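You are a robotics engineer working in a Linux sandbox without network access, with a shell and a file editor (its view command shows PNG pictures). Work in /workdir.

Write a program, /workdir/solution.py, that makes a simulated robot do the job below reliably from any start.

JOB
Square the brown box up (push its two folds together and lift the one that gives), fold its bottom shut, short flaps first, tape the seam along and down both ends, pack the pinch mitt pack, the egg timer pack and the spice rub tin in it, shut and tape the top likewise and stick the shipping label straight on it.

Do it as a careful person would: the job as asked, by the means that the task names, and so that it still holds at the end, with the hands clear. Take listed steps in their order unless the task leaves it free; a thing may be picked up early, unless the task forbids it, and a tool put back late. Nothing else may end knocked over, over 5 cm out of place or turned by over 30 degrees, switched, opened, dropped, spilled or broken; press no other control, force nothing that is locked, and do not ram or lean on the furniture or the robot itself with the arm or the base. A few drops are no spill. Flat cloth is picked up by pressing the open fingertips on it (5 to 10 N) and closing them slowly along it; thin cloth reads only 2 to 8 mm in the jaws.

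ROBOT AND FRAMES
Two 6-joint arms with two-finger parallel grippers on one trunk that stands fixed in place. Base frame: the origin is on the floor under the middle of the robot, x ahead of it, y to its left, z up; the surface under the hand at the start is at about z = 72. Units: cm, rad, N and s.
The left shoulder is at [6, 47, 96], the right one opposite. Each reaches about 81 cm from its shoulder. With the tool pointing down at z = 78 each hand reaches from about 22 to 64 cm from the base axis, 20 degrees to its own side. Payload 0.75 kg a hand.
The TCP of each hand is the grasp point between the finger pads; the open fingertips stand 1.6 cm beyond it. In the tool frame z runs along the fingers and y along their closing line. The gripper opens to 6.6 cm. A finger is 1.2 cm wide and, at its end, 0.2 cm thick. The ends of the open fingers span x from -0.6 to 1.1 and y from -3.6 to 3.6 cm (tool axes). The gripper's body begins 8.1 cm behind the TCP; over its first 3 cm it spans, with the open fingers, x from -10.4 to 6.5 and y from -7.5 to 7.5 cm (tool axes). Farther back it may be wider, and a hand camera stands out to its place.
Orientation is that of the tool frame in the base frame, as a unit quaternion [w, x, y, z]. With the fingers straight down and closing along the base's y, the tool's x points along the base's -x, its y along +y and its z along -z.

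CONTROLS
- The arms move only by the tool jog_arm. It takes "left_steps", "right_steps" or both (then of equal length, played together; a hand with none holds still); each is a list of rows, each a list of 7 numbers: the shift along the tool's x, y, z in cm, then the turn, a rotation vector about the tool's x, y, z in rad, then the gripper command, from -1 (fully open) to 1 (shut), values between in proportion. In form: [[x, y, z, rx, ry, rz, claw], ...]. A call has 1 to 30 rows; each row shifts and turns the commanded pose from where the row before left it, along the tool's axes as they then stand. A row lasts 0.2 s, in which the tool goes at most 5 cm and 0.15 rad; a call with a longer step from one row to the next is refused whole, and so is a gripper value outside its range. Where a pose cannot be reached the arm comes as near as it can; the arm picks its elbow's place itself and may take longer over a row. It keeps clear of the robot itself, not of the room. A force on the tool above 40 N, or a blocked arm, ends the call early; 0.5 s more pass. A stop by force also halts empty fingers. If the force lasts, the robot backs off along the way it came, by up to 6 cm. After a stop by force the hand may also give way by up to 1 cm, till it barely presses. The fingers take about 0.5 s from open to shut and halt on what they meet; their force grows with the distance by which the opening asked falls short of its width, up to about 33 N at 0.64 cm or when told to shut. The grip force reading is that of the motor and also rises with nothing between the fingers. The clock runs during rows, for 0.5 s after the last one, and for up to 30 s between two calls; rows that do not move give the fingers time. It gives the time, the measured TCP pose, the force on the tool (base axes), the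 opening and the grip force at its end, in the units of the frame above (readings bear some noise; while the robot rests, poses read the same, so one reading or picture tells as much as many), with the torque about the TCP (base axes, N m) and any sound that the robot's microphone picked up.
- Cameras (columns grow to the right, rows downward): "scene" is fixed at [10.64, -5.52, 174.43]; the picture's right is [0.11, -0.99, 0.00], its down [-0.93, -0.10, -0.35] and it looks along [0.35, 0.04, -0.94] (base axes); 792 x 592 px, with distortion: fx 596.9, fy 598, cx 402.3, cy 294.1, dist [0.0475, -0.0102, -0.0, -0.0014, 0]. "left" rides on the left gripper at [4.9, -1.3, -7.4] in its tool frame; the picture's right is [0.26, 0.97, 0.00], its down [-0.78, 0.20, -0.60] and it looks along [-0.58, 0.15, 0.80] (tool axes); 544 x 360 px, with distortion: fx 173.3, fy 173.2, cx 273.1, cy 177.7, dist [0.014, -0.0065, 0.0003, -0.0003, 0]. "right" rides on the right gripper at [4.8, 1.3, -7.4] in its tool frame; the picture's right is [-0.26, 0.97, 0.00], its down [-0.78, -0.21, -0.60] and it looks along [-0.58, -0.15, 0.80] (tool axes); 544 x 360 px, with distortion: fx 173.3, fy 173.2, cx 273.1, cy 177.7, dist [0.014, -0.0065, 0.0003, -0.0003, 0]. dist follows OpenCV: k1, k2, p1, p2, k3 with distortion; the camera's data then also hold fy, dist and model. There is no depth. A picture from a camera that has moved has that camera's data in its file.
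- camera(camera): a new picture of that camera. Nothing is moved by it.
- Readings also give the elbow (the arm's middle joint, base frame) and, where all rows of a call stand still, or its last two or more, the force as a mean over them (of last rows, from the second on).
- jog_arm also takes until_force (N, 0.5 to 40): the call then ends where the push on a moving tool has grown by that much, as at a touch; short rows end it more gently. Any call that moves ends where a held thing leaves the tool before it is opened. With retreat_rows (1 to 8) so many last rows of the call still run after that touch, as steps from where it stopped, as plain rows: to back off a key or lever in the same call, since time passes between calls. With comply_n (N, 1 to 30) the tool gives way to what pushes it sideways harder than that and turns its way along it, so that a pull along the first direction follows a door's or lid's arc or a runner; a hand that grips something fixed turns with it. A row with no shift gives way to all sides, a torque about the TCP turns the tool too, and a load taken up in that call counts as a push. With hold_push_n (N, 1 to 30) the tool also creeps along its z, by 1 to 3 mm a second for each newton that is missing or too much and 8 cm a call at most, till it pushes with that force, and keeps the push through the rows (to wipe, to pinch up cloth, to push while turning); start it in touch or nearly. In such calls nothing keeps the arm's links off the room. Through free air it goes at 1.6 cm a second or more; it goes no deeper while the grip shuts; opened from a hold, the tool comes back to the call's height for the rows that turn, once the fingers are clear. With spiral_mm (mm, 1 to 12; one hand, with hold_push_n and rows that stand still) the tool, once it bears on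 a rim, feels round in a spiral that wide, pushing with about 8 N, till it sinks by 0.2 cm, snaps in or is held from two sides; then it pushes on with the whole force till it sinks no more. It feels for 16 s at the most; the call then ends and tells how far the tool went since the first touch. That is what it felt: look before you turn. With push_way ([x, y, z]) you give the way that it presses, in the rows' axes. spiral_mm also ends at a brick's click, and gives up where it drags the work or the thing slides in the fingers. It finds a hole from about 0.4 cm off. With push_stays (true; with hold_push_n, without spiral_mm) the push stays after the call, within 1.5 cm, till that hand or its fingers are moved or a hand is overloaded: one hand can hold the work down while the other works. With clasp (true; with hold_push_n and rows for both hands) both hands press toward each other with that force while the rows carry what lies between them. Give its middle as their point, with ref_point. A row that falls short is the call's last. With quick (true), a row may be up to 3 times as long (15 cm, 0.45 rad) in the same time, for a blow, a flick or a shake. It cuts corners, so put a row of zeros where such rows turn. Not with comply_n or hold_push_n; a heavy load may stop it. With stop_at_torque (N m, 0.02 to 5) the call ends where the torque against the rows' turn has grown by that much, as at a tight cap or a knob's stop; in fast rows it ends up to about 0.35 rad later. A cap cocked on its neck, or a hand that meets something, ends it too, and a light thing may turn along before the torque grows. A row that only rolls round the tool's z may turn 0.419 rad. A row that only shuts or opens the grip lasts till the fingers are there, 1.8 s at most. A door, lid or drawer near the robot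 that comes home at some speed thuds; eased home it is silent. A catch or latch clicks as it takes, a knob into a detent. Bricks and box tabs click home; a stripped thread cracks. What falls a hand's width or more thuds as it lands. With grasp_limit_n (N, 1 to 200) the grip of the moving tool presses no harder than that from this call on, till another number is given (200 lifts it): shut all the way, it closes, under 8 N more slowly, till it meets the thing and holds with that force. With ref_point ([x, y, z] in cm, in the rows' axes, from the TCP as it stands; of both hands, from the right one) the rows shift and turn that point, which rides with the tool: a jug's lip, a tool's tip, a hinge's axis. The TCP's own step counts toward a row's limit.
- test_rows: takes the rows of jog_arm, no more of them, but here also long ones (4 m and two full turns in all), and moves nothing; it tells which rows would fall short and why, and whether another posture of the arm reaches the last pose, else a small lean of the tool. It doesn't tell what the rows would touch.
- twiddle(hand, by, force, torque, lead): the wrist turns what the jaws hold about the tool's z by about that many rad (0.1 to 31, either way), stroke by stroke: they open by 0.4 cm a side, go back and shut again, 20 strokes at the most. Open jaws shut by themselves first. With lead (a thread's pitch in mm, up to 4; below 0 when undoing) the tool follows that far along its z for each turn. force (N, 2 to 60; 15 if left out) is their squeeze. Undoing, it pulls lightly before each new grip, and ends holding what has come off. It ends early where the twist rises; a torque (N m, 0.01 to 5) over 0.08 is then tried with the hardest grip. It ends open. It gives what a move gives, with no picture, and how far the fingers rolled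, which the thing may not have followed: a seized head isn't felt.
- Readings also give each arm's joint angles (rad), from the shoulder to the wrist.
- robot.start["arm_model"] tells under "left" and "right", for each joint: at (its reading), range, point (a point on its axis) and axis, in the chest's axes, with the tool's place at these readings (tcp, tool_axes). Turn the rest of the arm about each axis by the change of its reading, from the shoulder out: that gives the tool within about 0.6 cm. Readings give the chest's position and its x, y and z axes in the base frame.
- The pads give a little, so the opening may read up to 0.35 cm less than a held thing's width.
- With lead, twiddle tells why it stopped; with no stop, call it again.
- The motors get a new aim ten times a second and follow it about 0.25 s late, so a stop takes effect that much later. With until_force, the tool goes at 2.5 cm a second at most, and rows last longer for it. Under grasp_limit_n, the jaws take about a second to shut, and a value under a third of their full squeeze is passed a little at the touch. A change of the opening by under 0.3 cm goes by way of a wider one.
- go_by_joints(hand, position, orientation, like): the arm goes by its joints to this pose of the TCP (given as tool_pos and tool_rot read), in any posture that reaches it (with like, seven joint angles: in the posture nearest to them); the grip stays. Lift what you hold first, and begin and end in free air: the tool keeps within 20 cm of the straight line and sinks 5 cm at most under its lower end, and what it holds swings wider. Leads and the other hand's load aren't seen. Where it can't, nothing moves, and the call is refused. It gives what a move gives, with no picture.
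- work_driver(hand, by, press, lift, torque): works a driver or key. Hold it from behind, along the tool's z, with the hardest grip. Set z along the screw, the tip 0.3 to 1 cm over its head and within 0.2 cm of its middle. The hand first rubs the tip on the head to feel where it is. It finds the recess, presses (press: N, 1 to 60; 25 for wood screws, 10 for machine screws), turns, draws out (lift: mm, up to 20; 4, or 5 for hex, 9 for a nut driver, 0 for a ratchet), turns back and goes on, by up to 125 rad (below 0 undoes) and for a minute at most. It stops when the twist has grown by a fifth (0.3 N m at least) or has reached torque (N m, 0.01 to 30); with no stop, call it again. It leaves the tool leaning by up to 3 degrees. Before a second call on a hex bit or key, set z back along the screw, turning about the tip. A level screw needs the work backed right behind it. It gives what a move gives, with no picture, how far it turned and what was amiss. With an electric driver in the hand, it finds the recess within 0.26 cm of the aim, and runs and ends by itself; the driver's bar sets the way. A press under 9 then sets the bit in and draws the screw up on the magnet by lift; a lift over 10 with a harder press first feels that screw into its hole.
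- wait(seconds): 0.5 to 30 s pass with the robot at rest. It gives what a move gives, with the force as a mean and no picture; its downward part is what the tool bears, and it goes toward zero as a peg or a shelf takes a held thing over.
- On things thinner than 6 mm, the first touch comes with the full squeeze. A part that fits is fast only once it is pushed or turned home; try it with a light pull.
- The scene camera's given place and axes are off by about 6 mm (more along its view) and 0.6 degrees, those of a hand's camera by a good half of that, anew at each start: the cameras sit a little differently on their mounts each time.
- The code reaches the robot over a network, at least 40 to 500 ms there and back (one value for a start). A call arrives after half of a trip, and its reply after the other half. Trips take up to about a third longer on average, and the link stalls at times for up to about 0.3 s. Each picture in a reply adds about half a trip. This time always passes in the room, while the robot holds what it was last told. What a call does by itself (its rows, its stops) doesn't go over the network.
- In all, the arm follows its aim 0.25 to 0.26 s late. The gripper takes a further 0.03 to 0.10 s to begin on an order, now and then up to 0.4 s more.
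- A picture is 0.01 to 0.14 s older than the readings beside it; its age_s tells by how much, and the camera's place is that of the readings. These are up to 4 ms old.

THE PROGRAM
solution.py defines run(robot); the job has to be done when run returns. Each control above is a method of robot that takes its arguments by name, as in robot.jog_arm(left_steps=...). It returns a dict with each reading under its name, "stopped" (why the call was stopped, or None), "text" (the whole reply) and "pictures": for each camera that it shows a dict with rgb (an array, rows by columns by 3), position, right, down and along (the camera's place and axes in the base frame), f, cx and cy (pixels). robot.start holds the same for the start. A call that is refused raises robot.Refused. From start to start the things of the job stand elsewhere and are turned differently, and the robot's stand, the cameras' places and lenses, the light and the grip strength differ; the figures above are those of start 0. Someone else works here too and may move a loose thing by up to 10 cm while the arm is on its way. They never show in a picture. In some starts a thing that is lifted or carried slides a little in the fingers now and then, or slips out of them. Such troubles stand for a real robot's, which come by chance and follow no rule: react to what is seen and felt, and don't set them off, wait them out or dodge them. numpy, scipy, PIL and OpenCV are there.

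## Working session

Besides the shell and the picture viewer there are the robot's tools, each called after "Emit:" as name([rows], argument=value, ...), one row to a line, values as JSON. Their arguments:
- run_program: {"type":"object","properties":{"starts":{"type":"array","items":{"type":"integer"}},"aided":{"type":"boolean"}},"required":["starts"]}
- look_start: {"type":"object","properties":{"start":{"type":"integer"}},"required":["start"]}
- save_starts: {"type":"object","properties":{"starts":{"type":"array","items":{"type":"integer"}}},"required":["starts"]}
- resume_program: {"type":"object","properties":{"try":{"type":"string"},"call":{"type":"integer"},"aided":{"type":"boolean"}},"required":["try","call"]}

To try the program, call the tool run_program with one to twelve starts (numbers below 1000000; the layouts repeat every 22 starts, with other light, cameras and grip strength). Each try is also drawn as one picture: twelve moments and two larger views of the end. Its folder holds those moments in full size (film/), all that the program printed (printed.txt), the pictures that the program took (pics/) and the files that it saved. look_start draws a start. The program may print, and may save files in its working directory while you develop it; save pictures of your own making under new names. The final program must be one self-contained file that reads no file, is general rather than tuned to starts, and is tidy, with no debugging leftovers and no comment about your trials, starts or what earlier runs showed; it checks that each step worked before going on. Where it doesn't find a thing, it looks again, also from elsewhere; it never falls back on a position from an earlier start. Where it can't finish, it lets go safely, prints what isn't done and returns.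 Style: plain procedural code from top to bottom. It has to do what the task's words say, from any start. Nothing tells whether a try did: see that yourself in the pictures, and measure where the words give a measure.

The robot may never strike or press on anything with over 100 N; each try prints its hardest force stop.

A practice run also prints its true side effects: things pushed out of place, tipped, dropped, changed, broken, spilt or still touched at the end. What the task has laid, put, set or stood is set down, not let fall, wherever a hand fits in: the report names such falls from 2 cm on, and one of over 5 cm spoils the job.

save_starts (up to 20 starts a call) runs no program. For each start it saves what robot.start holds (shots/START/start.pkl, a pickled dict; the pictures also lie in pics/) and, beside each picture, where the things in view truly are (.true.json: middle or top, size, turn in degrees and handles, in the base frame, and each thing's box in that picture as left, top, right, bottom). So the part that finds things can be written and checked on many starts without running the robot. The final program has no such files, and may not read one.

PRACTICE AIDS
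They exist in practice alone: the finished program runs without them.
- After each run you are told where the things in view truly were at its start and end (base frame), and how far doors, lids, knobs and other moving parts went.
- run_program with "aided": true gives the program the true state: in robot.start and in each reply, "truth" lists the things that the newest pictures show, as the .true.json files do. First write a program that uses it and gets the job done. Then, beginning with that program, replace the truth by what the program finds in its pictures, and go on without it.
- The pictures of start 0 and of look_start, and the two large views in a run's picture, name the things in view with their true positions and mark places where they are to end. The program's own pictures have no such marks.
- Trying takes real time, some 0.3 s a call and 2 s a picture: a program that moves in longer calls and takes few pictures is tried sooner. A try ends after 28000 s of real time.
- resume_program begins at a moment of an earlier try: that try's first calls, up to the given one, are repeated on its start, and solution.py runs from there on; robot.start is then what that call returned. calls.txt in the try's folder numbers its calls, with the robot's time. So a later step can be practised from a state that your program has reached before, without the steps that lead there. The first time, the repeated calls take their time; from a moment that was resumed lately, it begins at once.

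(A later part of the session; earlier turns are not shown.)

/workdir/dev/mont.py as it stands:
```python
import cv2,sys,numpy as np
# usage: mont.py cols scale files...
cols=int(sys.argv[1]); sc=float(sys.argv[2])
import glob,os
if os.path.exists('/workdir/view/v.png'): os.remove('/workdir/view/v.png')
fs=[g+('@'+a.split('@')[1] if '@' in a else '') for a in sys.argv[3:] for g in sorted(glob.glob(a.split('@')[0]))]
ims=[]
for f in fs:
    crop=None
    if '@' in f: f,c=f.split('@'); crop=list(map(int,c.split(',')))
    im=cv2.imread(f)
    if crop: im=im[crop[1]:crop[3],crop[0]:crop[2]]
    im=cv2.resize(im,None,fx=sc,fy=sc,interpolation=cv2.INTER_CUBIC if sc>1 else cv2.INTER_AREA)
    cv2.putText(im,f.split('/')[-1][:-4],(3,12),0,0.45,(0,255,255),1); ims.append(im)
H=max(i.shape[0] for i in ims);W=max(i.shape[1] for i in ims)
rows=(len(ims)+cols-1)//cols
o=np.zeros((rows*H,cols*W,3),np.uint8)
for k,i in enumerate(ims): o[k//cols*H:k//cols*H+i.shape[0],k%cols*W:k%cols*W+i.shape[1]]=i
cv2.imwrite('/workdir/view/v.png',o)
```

Emit:
run_program(starts=[3,6,10,13,20,9], aided=true)

```text
start 3: the program ran to its end; ended at 323 s after 144 calls; force stops 1, the hardest at 40 N; side effects: none; picture: runs/081_start3/film.png
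truly, at the start (base frame, cm): brown box middle [39.9, -10.8, 72.2], turned -73.0 degrees; pinch mitt pack middle [47.4, 15.0, 74.4], turned 37.0 degrees; brown box inside top [35.6, -12.2, 80.3], turned -73.0 degrees; egg timer pack middle [41.5, 21.8, 74.2], turned 41.0 degrees; spice rub tin middle [35.5, 28.8, 74.4], turned 41.0 degrees; shipping label middle [66.6, 18.4, 79.5], turned -83.0 degrees; brown box left bottom flap middle [30.3, -9.6, 72.8], turned to 0.0 degrees (shut 90.0, open 0.0); prize tray middle [41.5, 21.8, 72.4], turned 41.0 degrees; brown box left wall middle [38.7, -7.0, 72.8], turned to 2.0 degrees (shut 90.0, open 0.0); brown box front bottom flap middle [31.2, -13.6, 72.2], turned to 0.0 degrees (shut 90.0, open 0.0); brown box left top flap middle [47.0, -4.4, 72.8], turned to 0.0 degrees (shut 90.0, open 0.0); brown box front top flap middle [48.6, -8.1, 72.2], turned to 0.0 degrees (shut 90.0, open 0.0); brown box back bottom flap middle [35.9, -28.8, 73.1], turned to 0.0 degrees (shut 90.0, open 0.0); brown box back wall middle [44.7, -26.1, 73.1], turned to 178.0 degrees (shut 90.0, open 0.0); brown box back top flap middle [53.4, -23.4, 73.1], turned to 0.0 degrees (shut 90.0, open 0.0); brown box right bottom flap middle [37.5, -32.5, 72.5], turned to -0.0 degrees (shut 90.0, open 0.0)
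truly, at the end (base frame, cm): pinch mitt pack middle [47.4, 15.0, 74.4], turned 37.0 degrees; brown box inside top [38.4, -8.4, 80.3], turned -80.0 degrees; egg timer pack middle [41.5, 21.8, 74.2], turned 41.0 degrees; spice rub tin middle [35.5, 28.8, 74.4], turned 41.0 degrees; shipping label middle [66.6, 18.4, 79.5], turned -83.0 degrees; brown box back bottom flap middle [36.2, -22.6, 80.9], turned to 0.0 degrees (shut 90.0, open 0.0); brown box right bottom flap middle [37.5, -27.8, 76.4], turned to 0.0 degrees (shut 90.0, open 0.0); brown box back wall middle [45.2, -21.0, 80.9], turned to 148.4 degrees (shut 90.0, open 0.0); brown box right wall middle [46.1, -26.2, 76.4], turned to 31.6 degrees (shut 90.0, open 0.0); red tape gun middle [42.4, -49.1, 74.9], turned -6.0 degrees; prize tray middle [41.5, 21.8, 72.4], turned 41.0 degrees; brown box back top flap middle [54.2, -19.4, 80.9], turned to 0.0 degrees (shut 90.0, open 0.0); brown box right top flap middle [54.7, -24.7, 76.4], turned to 0.0 degrees (shut 90.0, open 0.0); brown box front bottom flap middle [33.8, -9.2, 72.2], turned to 0.1 degrees (shut 90.0, open 0.0); brown box left bottom flap middle [33.3, -3.9, 76.7], turned to 0.0 degrees (shut 90.0, open 0.0); brown box left wall middle [41.9, -2.4, 76.7], turned to 31.6 degrees (shut 90.0, open 0.0)
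truly, parts that move: brown box left bottom flap turns from 90 (shut) to 0 (open) degrees: 0 at the start, 0 to 0 on the way, 0 at the end; brown box left wall turns from 90 (shut) to 0 (open) degrees: 2 at the start, 2 to 91.3 on the way, 31.6 at the end; brown box front bottom flap turns from 90 (shut) to 0 (open) degrees: 0 at the start, 0 to 0.1 on the way, 0.1 at the end; brown box left top flap turns from 90 (shut) to 0 (open) degrees: 0 at the start, 0 to 0 on the way, 0 at the end; brown box front top flap turns from 90 (shut) to 0 (open) degrees: 0 at the start, 0 to 0.1 on the way, 0 at the end; brown box back bottom flap turns from 90 (shut) to 0 (open) degrees: 0 at the start, 0 to 0 on the way, 0 at the end; brown box back wall turns from 90 (shut) to 0 (open) degrees: 178 at the start, 88.7 to 178 on the way, 148.4 at the end; brown box back top flap turns from 90 (shut) to 0 (open) degrees: 0 at the start, 0 to 0 on the way, 0 at the end
Trouble: a move was stopped: stopped in row 3 (right hand): the force on the tool passed its limit at 40 N (the readings are from after the stop); the commanded pose is now the measured one
Trouble: the box does not stay square

start 6: the program ran to its end; ended at 277 s after 122 calls; force stops 0; side effects: none; picture: runs/081_start6/film.png
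truly, at the start (base frame, cm): brown box middle [41.3, -8.5, 72.2], turned -90.0 degrees; pinch mitt pack middle [52.5, 29.0, 74.4], turned 77.0 degrees; brown box inside top [36.8, -8.5, 80.3], turned -90.0 degrees; egg timer pack middle [43.6, 30.5, 74.2], turned 81.0 degrees; spice rub tin middle [34.5, 32.0, 74.4], turned 81.0 degrees; shipping label middle [64.7, 21.0, 79.5], turned -90.0 degrees; brown box left bottom flap middle [32.6, -4.5, 72.8], turned to 0.0 degrees (shut 90.0, open 0.0); brown box front bottom flap middle [32.2, -8.5, 72.2], turned to 0.0 degrees (shut 90.0, open 0.0); brown box left wall middle [41.3, -4.5, 72.8], turned to 2.0 degrees (shut 90.0, open 0.0); prize tray middle [43.6, 30.5, 72.4], turned 81.0 degrees; brown box back bottom flap middle [32.2, -24.5, 73.1], turned to 0.0 degrees (shut 90.0, open 0.0); brown box left top flap middle [50.0, -4.5, 72.8], turned to 0.0 degrees (shut 90.0, open 0.0); brown box front top flap middle [50.4, -8.5, 72.2], turned to 0.0 degrees (shut 90.0, open 0.0); label feeder middle [67.3, 21.0, 75.7], turned -90.0 degrees; brown box back wall middle [41.3, -24.5, 73.1], turned to 178.0 degrees (shut 90.0, open 0.0); brown box back top flap middle [50.4, -24.5, 73.1], turned to 0.0 degrees (shut 90.0, open 0.0)
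truly, at the end (base frame, cm): brown box middle [30.2, -11.0, 85.1], turned -87.0 degrees; pinch mitt pack middle [52.5, 29.0, 74.4], turned 77.0 degrees; brown box inside top [38.4, -10.5, 89.6], turned -87.0 degrees; egg timer pack middle [43.6, 30.5, 74.2], turned 81.0 degrees; spice rub tin middle [34.5, 32.0, 74.4], turned 81.0 degrees; shipping label middle [64.7, 21.0, 79.5], turned -90.0 degrees; brown box right bottom flap middle [39.1, -23.5, 93.9], turned to -0.1 degrees (shut 90.0, open 0.0); brown box right wall middle [39.1, -23.5, 85.1], turned to 84.5 degrees (shut 90.0, open 0.0); brown box front bottom flap middle [30.3, -11.0, 94.3], turned to 1.2 degrees (shut 90.0, open 0.0); brown box back bottom flap middle [46.6, -11.5, 94.3], turned to 0.0 degrees (shut 90.0, open 0.0); brown box right top flap middle [39.1, -23.5, 76.4], turned to -0.0 degrees (shut 90.0, open 0.0); brown box back wall middle [46.6, -11.5, 85.1], turned to 95.5 degrees (shut 90.0, open 0.0); prize tray middle [43.6, 30.5, 72.4], turned 81.0 degrees; red tape gun middle [43.3, -45.0, 74.9], turned 0.0 degrees; brown box left bottom flap middle [37.7, 0.9, 93.9], turned to -0.0 degrees (shut 90.0, open 0.0); brown box front top flap middle [30.2, -11.0, 76.0], turned to 0.3 degrees (shut 90.0, open 0.0)
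truly, parts that move: brown box left bottom flap turns from 90 (shut) to 0 (open) degrees: 0 at the start, 0 to 0.1 on the way, -0 at the end; brown box front bottom flap turns from 90 (shut) to 0 (open) degrees: 0 at the start, 0 to 4.9 on the way, 1.2 at the end; brown box left wall turns from 90 (shut) to 0 (open) degrees: 2 at the start, 2 to 135 on the way, 84.5 at the end; brown box back bottom flap turns from 90 (shut) to 0 (open) degrees: 0 at the start, 0 to 0 on the way, 0 at the end; brown box left top flap turns from 90 (shut) to 0 (open) degrees: 0 at the start, 0 to 0 on the way, 0 at the end; brown box front top flap turns from 90 (shut) to 0 (open) degrees: 0 at the start, 0 to 0.3 on the way, 0.3 at the end; brown box back wall turns from 90 (shut) to 0 (open) degrees: 178 at the start, 45 to 178 on the way, 95.5 at the end; brown box back top flap turns from 90 (shut) to 0 (open) degrees: 0 at the start, 0 to 1.7 on the way, 1.2 at the end
The box is packed, taped and labelled.

start 10: the program ran to its end; ended at 280 s after 139 calls; force stops 0; side effects: none; picture: runs/081_start10/film.png
truly, at the start (base frame, cm): brown box middle [31.2, -16.4, 72.2], turned -64.0 degrees; pinch mitt pack middle [45.2, 24.9, 74.4], turned 136.0 degrees; brown box inside top [27.2, -18.3, 80.3], turned -64.0 degrees; egg timer pack middle [39.4, 18.0, 74.2], turned 140.0 degrees; spice rub tin middle [33.4, 11.0, 74.4], turned 140.0 degrees; shipping label middle [61.3, 15.7, 79.5], turned -102.0 degrees; brown box front top flap middle [39.5, -12.4, 72.2], turned to 0.0 degrees (shut 90.0, open 0.0); brown box left top flap middle [37.4, -9.0, 72.8], turned to 0.0 degrees (shut 90.0, open 0.0); brown box left wall middle [29.5,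 -12.8, 72.8], turned to 2.0 degrees (shut 90.0, open 0.0); brown box back top flap middle [46.4, -26.9, 73.1], turned to 0.0 degrees (shut 90.0, open 0.0); brown box back wall middle [38.1, -30.8, 73.1], turned to 178.0 degrees (shut 90.0, open 0.0); brown box left bottom flap middle [21.6, -16.5, 72.8], turned to 0.0 degrees (shut 90.0, open 0.0); brown box front bottom flap middle [23.0, -20.3, 72.2], turned to 0.0 degrees (shut 90.0, open 0.0); brown box back bottom flap middle [29.9, -34.7, 73.1], turned to 0.0 degrees (shut 90.0, open 0.0); box leaflet middle [67.7, -15.8, 85.3], turned -92.0 degrees; prize tray middle [39.4, 18.0, 72.4], turned 140.0 degrees
truly, at the end (base frame, cm): brown box middle [30.2, -14.9, 85.1], turned -89.0 degrees; pinch mitt pack middle [45.2, 24.9, 74.4], turned 136.0 degrees; brown box inside top [38.3, -14.7, 89.6], turned -89.0 degrees; egg timer pack middle [39.4, 18.0, 74.2], turned 140.0 degrees; spice rub tin middle [33.4, 11.0, 74.4], turned 140.0 degrees; shipping label middle [61.3, 15.7, 79.5], turned -102.0 degrees; brown box right bottom flap middle [38.6, -27.1, 93.9], turned to -0.9 degrees (shut 90.0, open 0.0); brown box front bottom flap middle [30.3, -14.9, 94.3], turned to 1.1 degrees (shut 90.0, open 0.0); brown box right wall middle [38.6, -27.1, 85.1], turned to 89.0 degrees (shut 90.0, open 0.0); brown box back bottom flap middle [46.5, -14.8, 94.3], turned to 0.1 degrees (shut 90.0, open 0.0); brown box right top flap middle [38.6, -27.1, 76.4], turned to 0.0 degrees (shut 90.0, open 0.0); brown box back wall middle [46.5, -14.8, 85.1], turned to 91.0 degrees (shut 90.0, open 0.0); brown box front top flap middle [30.2, -14.9, 76.0], turned to 0.2 degrees (shut 90.0, open 0.0); brown box left bottom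 flap middle [38.1, -2.7, 93.9], turned to 0.5 degrees (shut 90.0, open 0.0); red tape gun middle [39.9, -54.2, 74.9], turned 17.0 degrees; prize tray middle [39.4, 18.0, 72.4], turned 140.0 degrees
truly, parts that move: brown box front top flap turns from 90 (shut) to 0 (open) degrees: 0 at the start, 0 to 0.2 on the way, 0.2 at the end; brown box left top flap turns from 90 (shut) to 0 (open) degrees: 0 at the start, 0 to 0 on the way, -0 at the end; brown box left wall turns from 90 (shut) to 0 (open) degrees: 2 at the start, 2 to 135 on the way, 89 at the end; brown box back top flap turns from 90 (shut) to 0 (open) degrees: 0 at the start, 0 to 0.2 on the way, 0.2 at the end; brown box back wall turns from 90 (shut) to 0 (open) degrees: 178 at the start, 45 to 178 on the way, 91 at the end; brown box left bottom flap turns from 90 (shut) to 0 (open) degrees: 0 at the start, 0 to 0.5 on the way, 0.5 at the end; brown box front bottom flap turns from 90 (shut) to 0 (open) degrees: 0 at the start, 0 to 5.1 on the way, 1.1 at the end; brown box back bottom flap turns from 90 (shut) to 0 (open) degrees: 0 at the start, 0 to 0.1 on the way, 0.1 at the end
The box is packed, taped and labelled.

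start 13: the program ran to its end; ended at 272 s after 146 calls; force stops 0; side effects: none; picture: runs/081_start13/film.png
truly, at the start (base frame, cm): brown box middle [44.0, -11.8, 72.2], turned -112.0 degrees; pinch mitt pack middle [33.4, 18.0, 74.4], turned -101.0 degrees; brown box inside top [39.9, -10.1, 80.3], turned -112.0 degrees; egg timer pack middle [42.3, 16.8, 74.2], turned -98.0 degrees; spice rub tin middle [51.5, 15.5, 74.4], turned -98.0 degrees; shipping label middle [65.9, 12.0, 79.5], turned -74.0 degrees; brown box back bottom flap middle [29.5, -23.1, 73.1], turned to 0.1 degrees (shut 90.0, open 0.0); brown box front bottom flap middle [35.6, -8.3, 72.2], turned to -0.0 degrees (shut 90.0, open 0.0); prize tray middle [42.3, 16.8, 72.4], turned -98.0 degrees; brown box left bottom flap middle [37.4, -4.8, 72.8], turned to 0.1 degrees (shut 90.0, open 0.0); brown box back wall middle [37.9, -26.6, 73.1], turned to 178.0 degrees (shut 90.0, open 0.0); brown box left wall middle [45.5, -8.1, 72.8], turned to 2.0 degrees (shut 90.0, open 0.0); brown box back top flap middle [46.4, -30.1, 73.1], turned to 0.1 degrees (shut 90.0, open 0.0); brown box front top flap middle [52.5, -15.3, 72.2], turned to -0.0 degrees (shut 90.0, open 0.0); brown box left top flap middle [53.6, -11.4, 72.8], turned to 0.1 degrees (shut 90.0, open 0.0); label feeder middle [68.3, 12.8, 75.7], turned -74.0 degrees
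truly, at the end (base frame, cm): brown box middle [30.2, -15.4, 85.1], turned -88.0 degrees; pinch mitt pack middle [33.4, 18.0, 74.4], turned -101.0 degrees; brown box inside top [38.4, -15.1, 89.6], turned -88.0 degrees; egg timer pack middle [42.3, 16.8, 74.2], turned -98.0 degrees; spice rub tin middle [51.5, 15.5, 74.4], turned -98.0 degrees; shipping label middle [65.9, 12.0, 79.5], turned -74.0 degrees; brown box right bottom flap middle [38.9, -27.7, 93.9], turned to -0.0 degrees (shut 90.0, open 0.0); brown box front bottom flap middle [30.3, -15.4, 94.3], turned to 0.6 degrees (shut 90.0, open 0.0); brown box right wall middle [38.9, -27.7, 85.1], turned to 87.0 degrees (shut 90.0, open 0.0); brown box back bottom flap middle [46.6, -15.6, 94.3], turned to 0.1 degrees (shut 90.0, open 0.0); brown box right top flap middle [38.9, -27.7, 76.4], turned to -0.0 degrees (shut 90.0, open 0.0); brown box back wall middle [46.6, -15.6, 85.1], turned to 93.0 degrees (shut 90.0, open 0.0); brown box left bottom flap middle [37.9, -3.3, 93.9], turned to 0.2 degrees (shut 90.0, open 0.0); brown box front top flap middle [30.2, -15.4, 76.0], turned to 0.1 degrees (shut 90.0, open 0.0); brown box left wall middle [37.9, -3.3, 85.1], turned to 87.0 degrees (shut 90.0, open 0.0); brown box back top flap middle [46.5, -15.6, 76.0], turned to 1.7 degrees (shut 90.0, open 0.0)
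truly, parts that move: brown box back bottom flap turns from 90 (shut) to 0 (open) degrees: 0.1 at the start, 0.1 to 0.1 on the way, 0.1 at the end; brown box front bottom flap turns from 90 (shut) to 0 (open) degrees: -0 at the start, -0 to 0.6 on the way, 0.6 at the end; brown box left bottom flap turns from 90 (shut) to 0 (open) degrees: 0.1 at the start, 0.1 to 0.2 on the way, 0.2 at the end; brown box back wall turns from 90 (shut) to 0 (open) degrees: 178 at the start, 45 to 178 on the way, 93 at the end; brown box left wall turns from 90 (shut) to 0 (open) degrees: 2 at the start, 2 to 135 on the way, 87 at the end; brown box back top flap turns from 90 (shut) to 0 (open) degrees: 0.1 at the start, 0.1 to 16.4 on the way, 1.7 at the end; brown box front top flap turns from 90 (shut) to 0 (open) degrees: -0 at the start, -0 to 0.1 on the way, 0.1 at the end; brown box left top flap turns from 90 (shut) to 0 (open) degrees: 0.1 at the start, 0.1 to 0.1 on the way, 0.1 at the end
The box is packed, taped and labelled.

start 20: the program ran to its end; ended at 384 s after 214 calls; force stops 0; side effects: none; picture: runs/081_start20/film.png
truly, at the start (base frame, cm): brown box middle [28.3, -30.8, 72.2], turned -68.0 degrees; pinch mitt pack middle [36.7, 0.6, 74.4], turned 11.0 degrees; brown box inside top [24.1, -32.5, 80.3], turned -68.0 degrees; egg timer pack middle [34.5, 9.3, 74.2], turned 14.0 degrees; spice rub tin middle [32.2, 18.2, 74.4], turned 14.0 degrees; shipping label middle [53.8, 2.1, 79.5], turned -79.0 degrees; brown box left top flap middle [34.9, -23.9, 72.8], turned to 0.0 degrees (shut 90.0, open 0.0); brown box front top flap middle [36.8, -27.5, 72.2], turned to 0.0 degrees (shut 90.0, open 0.0); brown box left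 wall middle [26.8, -27.1, 72.8], turned to 2.0 degrees (shut 90.0, open 0.0); prize tray middle [34.5, 9.3, 72.4], turned 14.0 degrees; brown box back top flap middle [42.7, -42.3, 73.1], turned to 0.0 degrees (shut 90.0, open 0.0); brown box left bottom flap middle [18.7, -30.3, 72.8], turned to 0.0 degrees (shut 90.0, open 0.0); brown box back wall middle [34.2, -45.7, 73.1], turned to 178.0 degrees (shut 90.0, open 0.0); label feeder middle [56.3, 2.6, 75.7], turned -79.0 degrees; brown box front bottom flap middle [19.8, -34.2, 72.2], turned to 0.0 degrees (shut 90.0, open 0.0); brown box back bottom flap middle [25.7, -49.1, 73.1], turned to 0.0 degrees (shut 90.0, open 0.0)
truly, at the end (base frame, cm): brown box middle [23.5, -20.2, 85.1], turned -97.0 degrees; pinch mitt pack middle [36.9, 1.5, 74.4], turned 3.0 degrees; brown box inside top [31.7, -21.1, 89.6], turned -97.0 degrees; egg timer pack middle [34.5, 9.3, 74.2], turned 14.0 degrees; spice rub tin middle [32.2, 18.2, 74.4], turned 14.0 degrees; shipping label middle [53.8, 2.1, 79.5], turned -79.0 degrees; brown box right bottom flap middle [30.3, -32.1, 93.9], turned to 0.1 degrees (shut 90.0, open 0.0); brown box front bottom flap middle [23.6, -20.2, 94.3], turned to 0.9 degrees (shut 90.0, open 0.0); brown box right wall middle [30.4, -32.1, 85.1], turned to 97.7 degrees (shut 90.0, open 0.0); brown box back bottom flap middle [39.9, -19.9, 94.3], turned to 0.0 degrees (shut 90.0, open 0.0); brown box back wall middle [39.9, -19.9, 85.1], turned to 82.3 degrees (shut 90.0, open 0.0); brown box right top flap middle [30.3, -32.1, 76.4], turned to 0.0 degrees (shut 90.0, open 0.0); brown box left bottom flap middle [33.1, -8.0, 93.9], turned to 1.2 degrees (shut 90.0, open 0.0); brown box front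 top flap middle [23.6, -20.2, 76.0], turned to 0.7 degrees (shut 90.0, open 0.0); brown box left wall middle [33.1, -7.9, 85.1], turned to 97.7 degrees (shut 90.0, open 0.0); brown box back top flap middle [39.9, -19.9, 76.0], turned to 0.0 degrees (shut 90.0, open 0.0)
truly, parts that move: brown box left top flap turns from 90 (shut) to 0 (open) degrees: 0 at the start, 0 to 0.4 on the way, 0.1 at the end; brown box front top flap turns from 90 (shut) to 0 (open) degrees: 0 at the start, 0 to 0.7 on the way, 0.7 at the end; brown box left wall turns from 90 (shut) to 0 (open) degrees: 2 at the start, 2 to 132.8 on the way, 97.7 at the end; brown box back top flap turns from 90 (shut) to 0 (open) degrees: 0 at the start, 0 to 0.5 on the way, 0 at the end; brown box left bottom flap turns from 90 (shut) to 0 (open) degrees: 0 at the start, 0 to 2.3 on the way, 1.2 at the end; brown box back wall turns from 90 (shut) to 0 (open) degrees: 178 at the start, 47.2 to 178 on the way, 82.3 at the end; brown box front bottom flap turns from 90 (shut) to 0 (open) degrees: 0 at the start, 0 to 3.7 on the way, 0.9 at the end; brown box back bottom flap turns from 90 (shut) to 0 (open) degrees: 0 at the start, 0 to 0 on the way, 0 at the end
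The box is packed, taped and labelled.

start 9: the program ran to its end; ended at 328 s after 195 calls; force stops 0; side effects: none; picture: runs/081_start9/film.png
truly, at the start (base frame, cm): brown box middle [39.0, -17.0, 72.2], turned -82.0 degrees; pinch mitt pack middle [43.5, 6.1, 74.4], turned -8.0 degrees; brown box inside top [34.6, -17.6, 80.3], turned -82.0 degrees; egg timer pack middle [44.1, 15.0, 74.2], turned -4.0 degrees; spice rub tin middle [44.8, 24.2, 74.4], turned -4.0 degrees; shipping label middle [63.0, 12.7, 79.5], turned -72.0 degrees; brown box left wall middle [38.5, -13.0, 72.8], turned to 2.0 degrees (shut 90.0, open 0.0); brown box left bottom flap middle [29.8, -14.3, 72.8], turned to 0.0 degrees (shut 90.0, open 0.0); brown box front bottom flap middle [30.0, -18.3, 72.2], turned to 0.0 degrees (shut 90.0, open 0.0); brown box left top flap middle [47.1, -11.7, 72.8], turned to 0.0 degrees (shut 90.0, open 0.0); brown box front top flap middle [48.1, -15.6, 72.2], turned to 0.0 degrees (shut 90.0, open 0.0); prize tray middle [44.1, 15.0, 72.4], turned -4.0 degrees; brown box back wall middle [41.4, -32.8, 73.1], turned to 178.0 degrees (shut 90.0, open 0.0); brown box back bottom flap middle [32.3, -34.1, 73.1], turned to 0.0 degrees (shut 90.0, open 0.0); brown box back top flap middle [50.4, -31.5, 73.1], turned to 0.0 degrees (shut 90.0, open 0.0); label feeder middle [65.5, 13.5, 75.7], turned -72.0 degrees
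truly, at the end (base frame, cm): brown box middle [30.6, -17.3, 85.1], turned -87.0 degrees; pinch mitt pack middle [45.1, 6.9, 74.4], turned -16.0 degrees; brown box inside top [38.7, -16.8, 89.6], turned -87.0 degrees; egg timer pack middle [44.1, 15.0, 74.2], turned -4.0 degrees; spice rub tin middle [44.8, 24.2, 74.4], turned -4.0 degrees; shipping label middle [63.0, 12.7, 79.5], turned -72.0 degrees; brown box right bottom flap middle [39.4, -29.8, 93.9], turned to -0.0 degrees (shut 90.0, open 0.0); brown box front bottom flap middle [30.6, -17.3, 94.3], turned to 0.2 degrees (shut 90.0, open 0.0); brown box right wall middle [39.4, -29.8, 85.1], turned to 84.2 degrees (shut 90.0, open 0.0); brown box back bottom flap middle [46.9, -17.9, 94.3], turned to 0.0 degrees (shut 90.0, open 0.0); brown box right top flap middle [39.4, -29.7, 76.4], turned to 0.0 degrees (shut 90.0, open 0.0); brown box back wall middle [46.9, -17.9, 85.1], turned to 95.8 degrees (shut 90.0, open 0.0); brown box left bottom flap middle [38.1, -5.4, 93.9], turned to 0.0 degrees (shut 90.0, open 0.0); brown box front top flap middle [30.6, -17.3, 76.0], turned to 0.1 degrees (shut 90.0, open 0.0); brown box left wall middle [38.1, -5.4, 85.1], turned to 84.2 degrees (shut 90.0, open 0.0); brown box back top flap middle [46.9, -17.9, 76.0], turned to 0.2 degrees (shut 90.0, open 0.0)
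truly, parts that move: brown box left wall turns from 90 (shut) to 0 (open) degrees: 2 at the start, 2 to 135 on the way, 84.2 at the end; brown box left bottom flap turns from 90 (shut) to 0 (open) degrees: 0 at the start, 0 to 0 on the way, 0 at the end; brown box front bottom flap turns from 90 (shut) to 0 (open) degrees: 0 at the start, 0 to 0.2 on the way, 0.2 at the end; brown box left top flap turns from 90 (shut) to 0 (open) degrees: 0 at the start, 0 to 0 on the way, 0 at the end; brown box front top flap turns from 90 (shut) to 0 (open) degrees: 0 at the start, 0 to 0.1 on the way, 0.1 at the end; brown box back wall turns from 90 (shut) to 0 (open) degrees: 178 at the start, 45 to 178 on the way, 95.8 at the end; brown box back bottom flap turns from 90 (shut) to 0 (open) degrees: 0 at the start, 0 to 0 on the way, 0 at the end; brown box back top flap turns from 90 (shut) to 0 (open) degrees: 0 at the start, 0 to 0.2 on the way, 0.2 at the end
The box is packed, taped and labelled.
```

```bash
cd /workdir; for r in runs/081*; do echo "#### $r"; grep -E "===|TROUBLE|# turn|span|saw.* box|END|Error" $r/log.txt | cut -c1-170 | sed -E 's/ (bbf|btf|fbf|ftf|lbf|ltf|rbf|rtf|rw|bw):-?[0-9]+//g'; done
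```

```text
#### runs/081_start10
=== 0 find the flat box go 0 call 0 t0 cpu 0
=== 1 find the other things go 0 call 32 t62 cpu 5
=== 2 square the box up go 0 call 46 t82 cpu 6
   span 33.309673627285
   saw [113] box [ 39.11 -15.62 -87.55] [-3.  3.  0.  0.  6.] ERR [ 0.21 -0.57 -0.38] [0.8  0.67 0.23 0.17 0.25 0.19] lw:93 rt
=== 3 stand the box upside down go 0 call 113 t225 cpu 11
# turn 2 [122] t245 lw:86 | None
# turn 5 [124] t248 lw:88 | ([35.5, -15.3, 79.9], -89.0, 33)
# turn 8 [126] t250 lw:89 | ([32.1, -15.1, 85.3], -90.0, 63)
# turn 10 [128] t253 lw:89 | ([30.5, -14.9, 89.3], -90.0, 94)
# turn 11 [130] t256 lw:89 | ([30.7, -14.8, 85.2], -90.0, 90)
# turn 12 [132] t258 lw:89 | ([30.2, -14.9, 85.1], -89.0, 90)
   saw [137] box [ 38.69 -14.97 -89.87] [ 1.  2. -0.  2.  0.] ERR [ 0.34 -0.07 -1.05] [0.8  0.22] lw:89
END call 139 t280 cpu 13
#### runs/081_start13
=== 0 find the flat box go 0 call 0 t0 cpu 0
=== 1 find the other things go 0 call 31 t61 cpu 5
=== 2 square the box up go 0 call 56 t88 cpu 8
   span 32.92628013475793
   saw [121] box [ 43.42 -14.99 -96.29] [-4.  0.  2.  1.  3.] ERR [-0.28 -0.19 -0.16] [0.78 0.52 0.22 0.15 0.11 0.11] lw:94 rbf:
=== 3 stand the box upside down go 0 call 121 t221 cpu 13
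# turn 2 [129] t239 lw:89 | ([44.5, -15.4, 72.2], -97.0, 0)
# turn 5 [131] t242 lw:89 | ([38.1, -14.8, 80.3], -95.0, 38)
# turn 8 [133] t244 lw:89 | ([33.0, -15.0, 85.9], -92.0, 70)
# turn 10 [135] t246 lw:89 | ([30.2, -15.6, 90.1], -89.0, 100)
# turn 11 [137] t249 lw:88 | ([30.5, -15.3, 85.4], -89.0, 92)
# turn 12 [139] t252 lw:87 | ([30.2, -15.4, 85.1], -88.0, 90)
   saw [144] box [ 38.31 -15.15 -87.69] [ 3.  1. -0.  1.  2.] ERR [-0.09  0.35 -0.04] [0.76 0.24] lw:87
END call 146 t272 cpu 15
#### runs/081_start20
=== 0 find the flat box go 0 call 0 t0 cpu 0
=== 1 find the other things go 0 call 29 t59 cpu 5
=== 2 square the box up go 0 call 51 t86 cpu 7
   span 35.02224977505174
   saw [180] box [ 33.14 -27.92 -95.54] [ 1.  2.  1. -0.  6.] ERR [ 0.09 -0.02 -0.59] [0.92 0.69 0.2  0.16 0.13 0.09] lw:89 rtf:
=== 3 stand the box upside down go 0 call 180 t316 cpu 19
# turn 2 [191] t335 lw:89 | ([34.4, -27.9, 72.2], -98.0, 0)
# turn 5 [193] t338 lw:102 | ([30.7, -26.4, 79.7], -96.0, 33)
# turn 8 [195] t341 lw:102 | ([27.9, -24.3, 85.2], -92.0, 65)
# turn 10 [197] t344 lw:114 | ([24.9, -22.7, 85.7], -99.0, 81)
# turn 11 [199] t346 lw:115 | ([24.2, -22.6, 85.1], -101.0, 90)
# turn 12 [201] t349 lw:98 | ([23.5, -20.2, 85.1], -97.0, 90)
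   saw [210] box [ 31.83 -19.89 -96.97] [-8.  4.  1.  1.  3.] ERR [ 0.08  0.11 -0.61] [0.79 0.24] lw:98
END call 214 t384 cpu 22
#### runs/081_start3
=== 0 find the flat box go 0 call 0 t0 cpu 0
=== 1 find the other things go 0 call 31 t65 cpu 6
=== 2 square the box up go 0 call 45 t86 cpu 7
   span 31.681824983800286
TROUBLE 87 a move was stopped: stopped in row 3 (right hand): the force on the tool passed its limit at 40 N (the readings are from after the stop); the commanded pose is
=== 2 square the box up go 1 call 93 t198 cpu 10
   saw [98] box [ 42.87  -7.14 -79.97] [56.  1.  1. -0. -3.] ERR [-1.08  6.96 -0.21] [0.14 0.21 0.31 0.87 0.33 0.21] lw:33 rbf:
   saw [138] box [ 42.86  -7.34 -79.91] [58. -0. -1. -1. -1.] ERR [-1.14  6.96  0.08] [0.13 0.2  0.32 0.87 0.38 0.33] lw:32 rbf
TROUBLE 138 the box does not stay square [('open_box', 1472)]
=== 2 square the box up go 2 call 144 t323 cpu 16
    if H.get('troubles', 0) + S['goes'] > PATIENCE: raise SystemError('out of patience')
SystemError: out of patience
END call 144 t323 cpu 16
#### runs/081_start6
=== 0 find the flat box go 0 call 0 t0 cpu 0
=== 1 find the other things go 0 call 33 t73 cpu 5
=== 2 square the box up go 0 call 47 t96 cpu 6
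   span 33.070529206474525
   saw [96] box [ 41.53 -11.45 -90.  ] [-5.  3.  3. -0.  3.] ERR [ 0.43 -0.75  0.  ] [0.8  0.67 0.24 0.19 0.18 0.08] lw:94 rtf
=== 3 stand the box upside down go 0 call 96 t215 cpu 10
# turn 2 [105] t237 lw:84 | ([42.0, -11.2, 72.2], -90.0, 0)
# turn 5 [107] t240 lw:83 | ([36.6, -11.0, 80.1], -88.0, 35)
# turn 8 [109] t244 lw:84 | ([32.3, -11.0, 85.4], -87.0, 67)
# turn 10 [111] t247 lw:84 | ([29.9, -11.1, 89.4], -86.0, 97)
# turn 11 [113] t250 lw:85 | ([30.4, -11.1, 85.1], -87.0, 90)
# turn 12 [115] t253 lw:84 | ([30.2, -11.0, 85.1], -87.0, 90)
   saw [120] box [ 38.71 -11.   -86.75] [5. 1. 0. 1. 1.] ERR [ 0.31  0.3  -0.04] [0.82 0.31] lw:84
END call 122 t277 cpu 12
#### runs/081_start9
=== 0 find the flat box go 0 call 0 t0 cpu 0
=== 1 find the other things go 0 call 32 t60 cpu 5
=== 2 square the box up go 0 call 46 t77 cpu 7
   span 32.713863454059066
   saw [169] box [ 34.88 -17.65 -91.67] [-3.  1.  3. -0. -4.] ERR [-0.67 -0.7  -0.49] [0.81 0.64 0.08 0.2  0.23 0.32] lw:94 rbf:
=== 3 stand the box upside down go 0 call 169 t276 cpu 15
# turn 2 [178] t294 lw:89 | ([36.3, -17.4, 72.2], -92.0, 0)
# turn 5 [180] t297 lw:85 | ([33.3, -16.8, 80.2], -91.0, 31)
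# turn 8 [182] t299 lw:85 | ([31.0, -17.0, 85.5], -89.0, 62)
# turn 10 [184] t301 lw:85 | ([30.4, -17.3, 89.5], -88.0, 92)
# turn 11 [186] t304 lw:84 | ([30.6, -17.1, 85.8], -88.0, 91)
# turn 12 [188] t306 lw:84 | ([30.6, -17.3, 85.1], -87.0, 90)
   saw [193] box [ 38.03 -17.67 -86.97] [ 6. -1. -0.  0.  2.] ERR [-0.72 -0.07 -0.02] [0.79 0.19] lw:84
END call 195 t328 cpu 18
```

```bash
cd /workdir && sed -n '/=== 3/,$p' runs/081_start20/log.txt | grep -v "^#" | cut -c1-150 | head -20;  sed -n '/=== 2/,$p' runs/081_start3/log.txt | cut -c1-200 | sed -E 's/ (bbf|btf|fbf|ftf|lbf|ltf|rbf|rtf|rw|bw):-?[0-9]+//g' | head -42; grep -h -E "^(rise|upright|over).* r tip|# (rise|upright|over)" runs/081_start{6,10,13,9,20}/log.txt | sed -E 's/ (bbf|btf|fbf|ftf|lbf|ltf|rbf|rtf|rw|bw):-?[0-9]+//g' | cut -c1-150
```

```text
=== 3 stand the box upside down go 0 call 180 t316 cpu 19
   place 0.82 [ 35. -20.] -82.0
   choose left (np.float64(0.96), (24, 0, -1))
   choose right (np.float64(0.47), (48, 12, 1))
     unmoved 0.91 0.91 [0. 0. 0.]
turn 2 [191] l tip [ 35.36 -15.01  82.93] lag [1.93 1.18 0.13] [ 0. -0.  2.] F [-7. 23.  8.] gap 6.52
turn 2 [191] r tip [ 32.08 -40.78  81.94] lag [ 0.47 -1.24 -0.29] [-1. -1. -2.] F [  3. -16.  -7.] gap 6.56
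turn 5 [193] l tip [ 36.94 -12.14  89.28] lag [ 1.84  1.46 -0.63] [ 1. -1.  2.] F [ 4.  6. -8.] gap 6.54
turn 5 [193] r tip [ 34.97 -38.05  88.77] lag [ 0.2  -1.05 -0.44] [-1. -1. -0.] F [-10.  -8.  -1.] gap 6.57
turn 8 [195] l tip [37.3  -9.56 90.8 ] lag [ 1.41  1.28 -0.35] [ 1. -1.  1.] F [ 5.  1. -2.] gap 6.53
turn 8 [195] r tip [ 37.22 -35.61  90.15] lag [ 0.18 -1.42 -0.33] [-0. -1. -0.] F [-11.  -8.   0.] gap 6.57
turn 10 [197] l tip [36.33 -7.54 89.51] lag [ 0.55  0.57 -0.14] [ 0. -0.  1.] F [2. 1. 4.] gap 6.57
turn 10 [197] r tip [ 38.51 -31.96  88.85] lag [ 0.05 -0.65 -0.35] [ 0. -0. -0.] F [-13.  -5.   3.] gap 6.58
turn 11 [199] l tip [36.22 -7.57 86.36] lag [0.45 0.54 0.4 ] [-0.  0.  1.] F [-8. 12.  7.] gap 6.55
turn 11 [199] r tip [ 38.42 -31.66  85.43] lag [-0.04 -0.36 -0.08] [0. 0. 0.] F [-3. -3.  6.] gap 6.6
turn 12 [201] l tip [34.78 -4.39 86.13] lag [-0.44 -0.05  0.18] [-0. -0. -0.] F [10. -9. -8.] gap 6.57
turn 12 [201] r tip [ 38.82 -35.01  85.32] lag [-0.16  0.06 -0.19] [0. 0. 0.] F [-13.   2.   3.] gap 6.57
   saw [210] box [ 31.83 -19.89 -96.97] [-8.  4.  1.  1.  3.] ERR [ 0.08  0.11 -0.61] [0.79 0.24] bbf:0 btf:0 bw:82 fbf:1 ftf:1 lbf:1 ltf:0 lw:98 rbf:
CHECKPOINT 4 214
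END call 214 t384 cpu 22
=== 2 square the box up go 0 call 45 t86 cpu 7
   saw [50] flat [ 39.98 -10.57 -72.6 ]  ERR False [553.     0.99] 
   berth [42.   -9.   -1.36] -78.0 0.9742983019347808 0.6240823954797133
   choose left (np.float64(0.91), (0, 25, 0, 0))
   choose right (np.float64(1.0), (0, 12, 0, 0))
     unmoved 0.78 0.75 [-1.2  0.   0. ]
dragged [60] l tip [40.24  1.36 72.89] lag [-0.67 -0.82  0.61] [-1. -0. -1.] F [-10.   9.   9.] gap 0.01
dragged [60] r tip [ 45.86 -27.28  73.48] lag [ 0.47 -0.29  0.31] [-0. -0. -1.] F [-10.  -7.   9.] gap 0.02
   saw [66] flat [ 42.33  -9.01 -78.78]  ERR False [531.     0.98] 
   anchor (np.float64(-3.984880280368799), (38, 0, 270, 0), np.float64(91.0151197196312))
   choose right (np.float64(0.94), (9, -1, 0))
     unmoved 0.77 0.77 [0. 0. 0.]
   floor [-0.2   0.13]
# rise [81] t168 lw:69 | ([43.1, -8.5, 72.2], -78.0, 0)
rise [81] l tip [40.9   3.81 71.93] lag [ 1.45  1.2  -0.11] [ 0. -0.  2.] F [-4. 12. 11.] gap 0.0
rise [81] r tip [ 45.53 -23.26  87.65] lag [-1.28  8.03  1.27] [-0. -2. -2.] F [ 0. -8.  5.] gap 5.09
   span 31.681824983800286
   call 87 ['stopped in row 3 (right hand): the force on the tool passed its limit at 40 N (the readings are from after the stop); the commanded pose is now the measured one']
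TROUBLE 87 a move was stopped: stopped in row 3 (right hand): the force on the tool passed its limit at 40 N (the readings are from after the stop); the commanded pose is now the measured one [('open_
=== 2 square the box up go 1 call 93 t198 cpu 10
   saw [98] box [ 42.87  -7.14 -79.97] [56.  1.  1. -0. -3.] ERR [-1.08  6.96 -0.21] [0.14 0.21 0.31 0.87 0.33 0.21] lw:33
   anchor (np.float64(-5.784880280368813), (38, 0, 90, -3), np.float64(91.01511971963119))
   choose right (np.float64(1.0), (13, -1, 0))
   floor [-0.16 -0.53]
# upright [118] t252 lw:32 | None
upright [118] l tip [38.58  4.2  71.95] lag [ 0.15 -0.02 -0.14] [ 0. -0. -0.] F [-4.  4.  5.] gap 0.0
upright [118] r tip [ 44.27 -18.22  87.89] lag [-0.15 -0.13  0.08] [-0. -0. -0.] F [ 0. -1.  3.] gap 4.95
# over [131] t275 lw:32 | None
over [131] l tip [ 29.63  34.65 102.05] lag [-0.13  0.03  0.04] [ 0.  0. -0.] F [ 4. -3. -0.] gap 0.0
over [131] r tip [42.56 -7.25 84.63] lag [-0.04 -0.24  0.04] [ 0.  0. -0.] F [-12. -12.   1.] gap 4.95
   saw [138] box [ 42.86  -7.34 -79.91] [58. -0. -1. -1. -1.] ERR [-1.14  6.96  0.08] [0.13 0.2  0.32 0.87 0.38 0.33] lw:32
TROUBLE 138 the box does not stay square [('open_box', 1472)]
=== 2 square the box up go 2 call 144 t323 cpu 16
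Traceback (most recent call last):
  File "solution.py", line 2290, in run
    _run(robot); checkpoint(str(LAST + 1))
    ~~~~^^^^^^^
  File "solution.py", line 2206, in run
    if succeeds(step):
       ~~~~~~~~^^^^^^
  File "solution.py", line 2162, in succeeds
    action()
# rise [70] t151 lw:66 | ([44.4, -6.7, 72.2], -97.0, 0)
rise [70] r tip [ 39.88 -21.8   87.49] lag [1.2  9.19 1.1 ] [ 0. -2. -1.] F [-5. -9.  2.] gap 5.04
# upright [77] t166 lw:92 | ([44.1, -6.8, 72.6], -98.0, 5)
upright [77] r tip [ 38.6  -14.83  89.03] lag [0.25 0.99 1.09] [ 2. -2.  1.] F [11.  4. 37.] gap 4.93
# over [89] t189 lw:135 | ([41.1, -9.5, 72.2], -92.0, 0)
over [89] r tip [38.83 -7.05 84.24] lag [ 0.42 -0.79 -0.37] [-1.  1. -1.] F [-11. -18.  21.] gap 5.08
# rise [86] t163 lw:65 | ([42.5, -12.0, 72.2], -94.0, 0)
rise [86] r tip [ 37.76 -28.09  87.03] lag [0.14 8.86 0.65] [-1. -1. -1.] F [-3. -7.  1.] gap 5.07
# upright [93] t176 lw:83 | ([42.1, -12.1, 72.5], -96.0, 3)
upright [93] r tip [ 36.4  -23.01  88.65] lag [0.49 0.73 0.73] [ 1. -2.  1.] F [ 8. -3. 32.] gap 4.99
# over [106] t200 lw:135 | ([38.9, -14.9, 72.2], -88.0, 0)
over [106] r tip [ 35.07 -13.15  84.22] lag [ 0.21 -0.54 -0.35] [-0.  1. -1.] F [-10. -15.  21.] gap 5.0
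# rise [96] t166 lw:67 | ([44.7, -11.2, 72.2], -93.0, 0)
rise [96] r tip [ 43.39 -26.46  87.62] lag [1.69 7.43 1.06] [-0. -1. -1.] F [-3. -6.  1.] gap 5.06
# upright [103] t178 lw:84 | ([44.5, -11.3, 72.3], -93.0, 1)
upright [103] r tip [ 43.24 -21.94  88.83] lag [0.86 0.14 0.92] [ 1. -2. -1.] F [ 2. -6. 30.] gap 4.93
# over [114] t197 lw:135 | ([43.7, -13.4, 72.2], -96.0, 0)
over [114] r tip [ 43.91 -11.03  84.36] lag [ 0.45 -0.59 -0.27] [-0. -0. -1.] F [-12. -15.  22.] gap 5.04
# rise [145] t225 lw:66 | ([36.2, -14.2, 72.2], -91.0, 0)
rise [145] r tip [ 34.83 -30.31  87.05] lag [0.67 8.35 0.5 ] [-1. -1. -1.] F [-3. -6.  0.] gap 5.07
# upright [152] t237 lw:92 | ([36.0, -14.3, 72.3], -92.0, 1)
upright [152] r tip [ 34.49 -23.53  88.47] lag [0.46 0.66 0.54] [ 1. -1.  0.] F [ 6. -1. 29.] gap 4.95
# over [162] t253 lw:135 | ([35.6, -17.1, 72.2], -91.0, 0)
over [162] r tip [ 34.71 -15.34  83.92] lag [ 0.43 -0.7  -0.63] [-1.  1. -1.] F [ -7. -10.  16.] gap 5.05
# rise [155] t260 lw:62 | ([34.9, -27.1, 72.2], -97.0, 0)
rise [155] r tip [ 29.46 -43.89  86.51] lag [-0.32  6.86  0.12] [-1. -1. -1.] F [-1. -5. -4.] gap 5.02
# upright [162] t272 lw:87 | ([34.9, -27.2, 72.4], -97.0, 2)
upright [162] r tip [ 29.69 -37.31  88.59] lag [0.45 0.22 0.35] [ 0. -1.  0.] F [ 2. -3. 18.] gap 4.95
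# over [173] t292 lw:133 | ([33.2, -28.1, 72.3], -94.0, 1)
over [173] r tip [ 29.11 -26.68  84.6 ] lag [-0.1  -0.05 -0.22] [-0.  0.  0.] F [-6. -6.  3.] gap 4.95
```

```bash
cd /workdir && R=runs/081_start20; python3 dev/mont.py 4 0.75 $R/0191_scene.png@250,170,720,560 $R/0193_scene.png@250,170,720,560 $R/0195_scene.png@250,170,720,560 $R/0197_scene.png@250,170,720,560 runs/081_start6/0105_scene.png@150,100,620,490 runs/081_start6/0107_scene.png@150,100,620,490 runs/081_start6/0109_scene.png@150,100,620,490 runs/081_start6/0111_scene.png@150,100,620,490; for s in 6 9 10 13; do grep -E "choose|^turn (2|5|8) " runs/081_start$s/log.txt | tail -8 | cut -c1-120; done
```

```text
   choose left (np.float64(0.96), (32, 0, 1))
   choose right (np.float64(0.97), (40, 0, 1))
turn 2 [105] l tip [41.22  0.99 82.67] lag [ 0.56  0.75 -0.12] [0. 0. 1.] F [-8. 14.  8.] gap 6.57
turn 2 [105] r tip [ 41.6  -24.65  82.63] lag [ 0.92 -1.5  -0.17] [-0.  0. -2.] F [ -7. -10.   6.] gap 6.6
turn 5 [107] l tip [41.88  1.35 89.28] lag [ 0.57  0.95 -0.62] [ 1. -0.  0.] F [ 0.  4. -9.] gap 6.6
turn 5 [107] r tip [ 42.35 -24.21  89.66] lag [ 0.74 -1.24 -0.27] [-0. -1. -1.] F [-2. -4. -8.] gap 6.58
turn 8 [109] l tip [41.59  1.48 90.62] lag [ 0.51  0.9  -0.51] [ 1. -1. -0.] F [-10.  12.   3.] gap 6.6
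turn 8 [109] r tip [ 42.33 -24.05  90.83] lag [ 0.67 -1.28 -0.31] [-0. -1. -1.] F [-11.  -5.  -0.] gap 6.58
   choose left (np.float64(0.96), (24, 0, 1))
   choose right (np.float64(0.98), (40, 12, 1))
turn 2 [178] l tip [35.4  -5.41 82.98] lag [1.05 0.54 0.18] [-0. -0.  1.] F [-7. 18.  9.] gap 6.6
turn 2 [178] r tip [ 34.8  -30.46  82.12] lag [ 0.66 -1.13 -0.12] [-0. -0. -2.] F [ -6. -13.   7.] gap 6.58
turn 5 [180] l tip [38.09 -5.48 89.65] lag [ 0.97  0.61 -0.25] [ 1. -1.  1.] F [ 0.  5. -8.] gap 6.62
turn 5 [180] r tip [ 37.53 -30.48  88.78] lag [ 0.47 -1.02 -0.44] [-1. -1. -1.] F [-8. -4.  2.] gap 6.61
turn 8 [182] l tip [39.88 -5.6  91.03] lag [ 0.88  0.58 -0.12] [ 0. -1.  0.] F [-10.  13.   3.] gap 6.61
turn 8 [182] r tip [ 39.5  -30.6   90.12] lag [ 0.42 -1.07 -0.36] [-0. -1. -1.] F [-9. -4.  1.] gap 6.61
   choose left (np.float64(0.97), (32, 12, 1))
   choose right (np.float64(0.97), (40, 0, 1))
turn 2 [122] l tip [39.3  -3.16 82.09] lag [ 1.11  0.8  -0.15] [0. 0. 1.] F [-10.  21.  10.] gap 6.55
turn 2 [122] r tip [ 39.88 -29.07  82.82] lag [ 1.09 -1.71  0.02] [-0. -1. -3.] F [ -3. -14.   6.] gap 6.54
turn 5 [124] l tip [40.81 -2.55 88.39] lag [ 1.33  1.14 -0.81] [ 1. -0.  1.] F [-3.  8. -4.] gap 6.57
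turn 5 [124] r tip [ 41.03 -28.44  89.39] lag [ 0.7  -1.38 -0.52] [-1. -1. -2.] F [ -0.  -6. -10.] gap 6.59
turn 8 [126] l tip [41.21 -2.3  89.92] lag [ 1.33  1.17 -0.56] [ 0. -1.  1.] F [-14.  17.   2.] gap 6.56
turn 8 [126] r tip [ 41.57 -28.11  90.77] lag [ 0.56 -1.31 -0.37] [-0. -1. -1.] F [-11.  -8.   1.] gap 6.59
   choose left (np.float64(0.97), (32, 0, 1))
   choose right (np.float64(0.97), (40, 0, 1))
turn 2 [129] l tip [44.92 -2.12 82.8 ] lag [ 1.06  1.16 -0.  ] [ 0. -0.  2.] F [-8. 14.  7.] gap 6.56
turn 2 [129] r tip [ 41.94 -27.66  82.76] lag [ 0.64 -1.13 -0.04] [-0. -0. -2.] F [ -9. -10.   8.] gap 6.61
turn 5 [131] l tip [44.81 -2.05 89.64] lag [ 1.35  1.35 -0.28] [ 0. -1.  1.] F [ 1.  3. -9.] gap 6.58
turn 5 [131] r tip [ 42.38 -27.72  89.57] lag [ 0.38 -0.99 -0.34] [-1. -0. -1.] F [-2. -5. -8.] gap 6.58
turn 8 [133] l tip [43.3  -2.03 90.79] lag [ 1.12  1.31 -0.35] [ 1. -1.  1.] F [-12.  15.   2.] gap 6.58
turn 8 [133] r tip [ 42.22 -27.81  90.81] lag [ 0.37 -1.09 -0.32] [-1. -1. -0.] F [-11.  -5.   0.] gap 6.57
```

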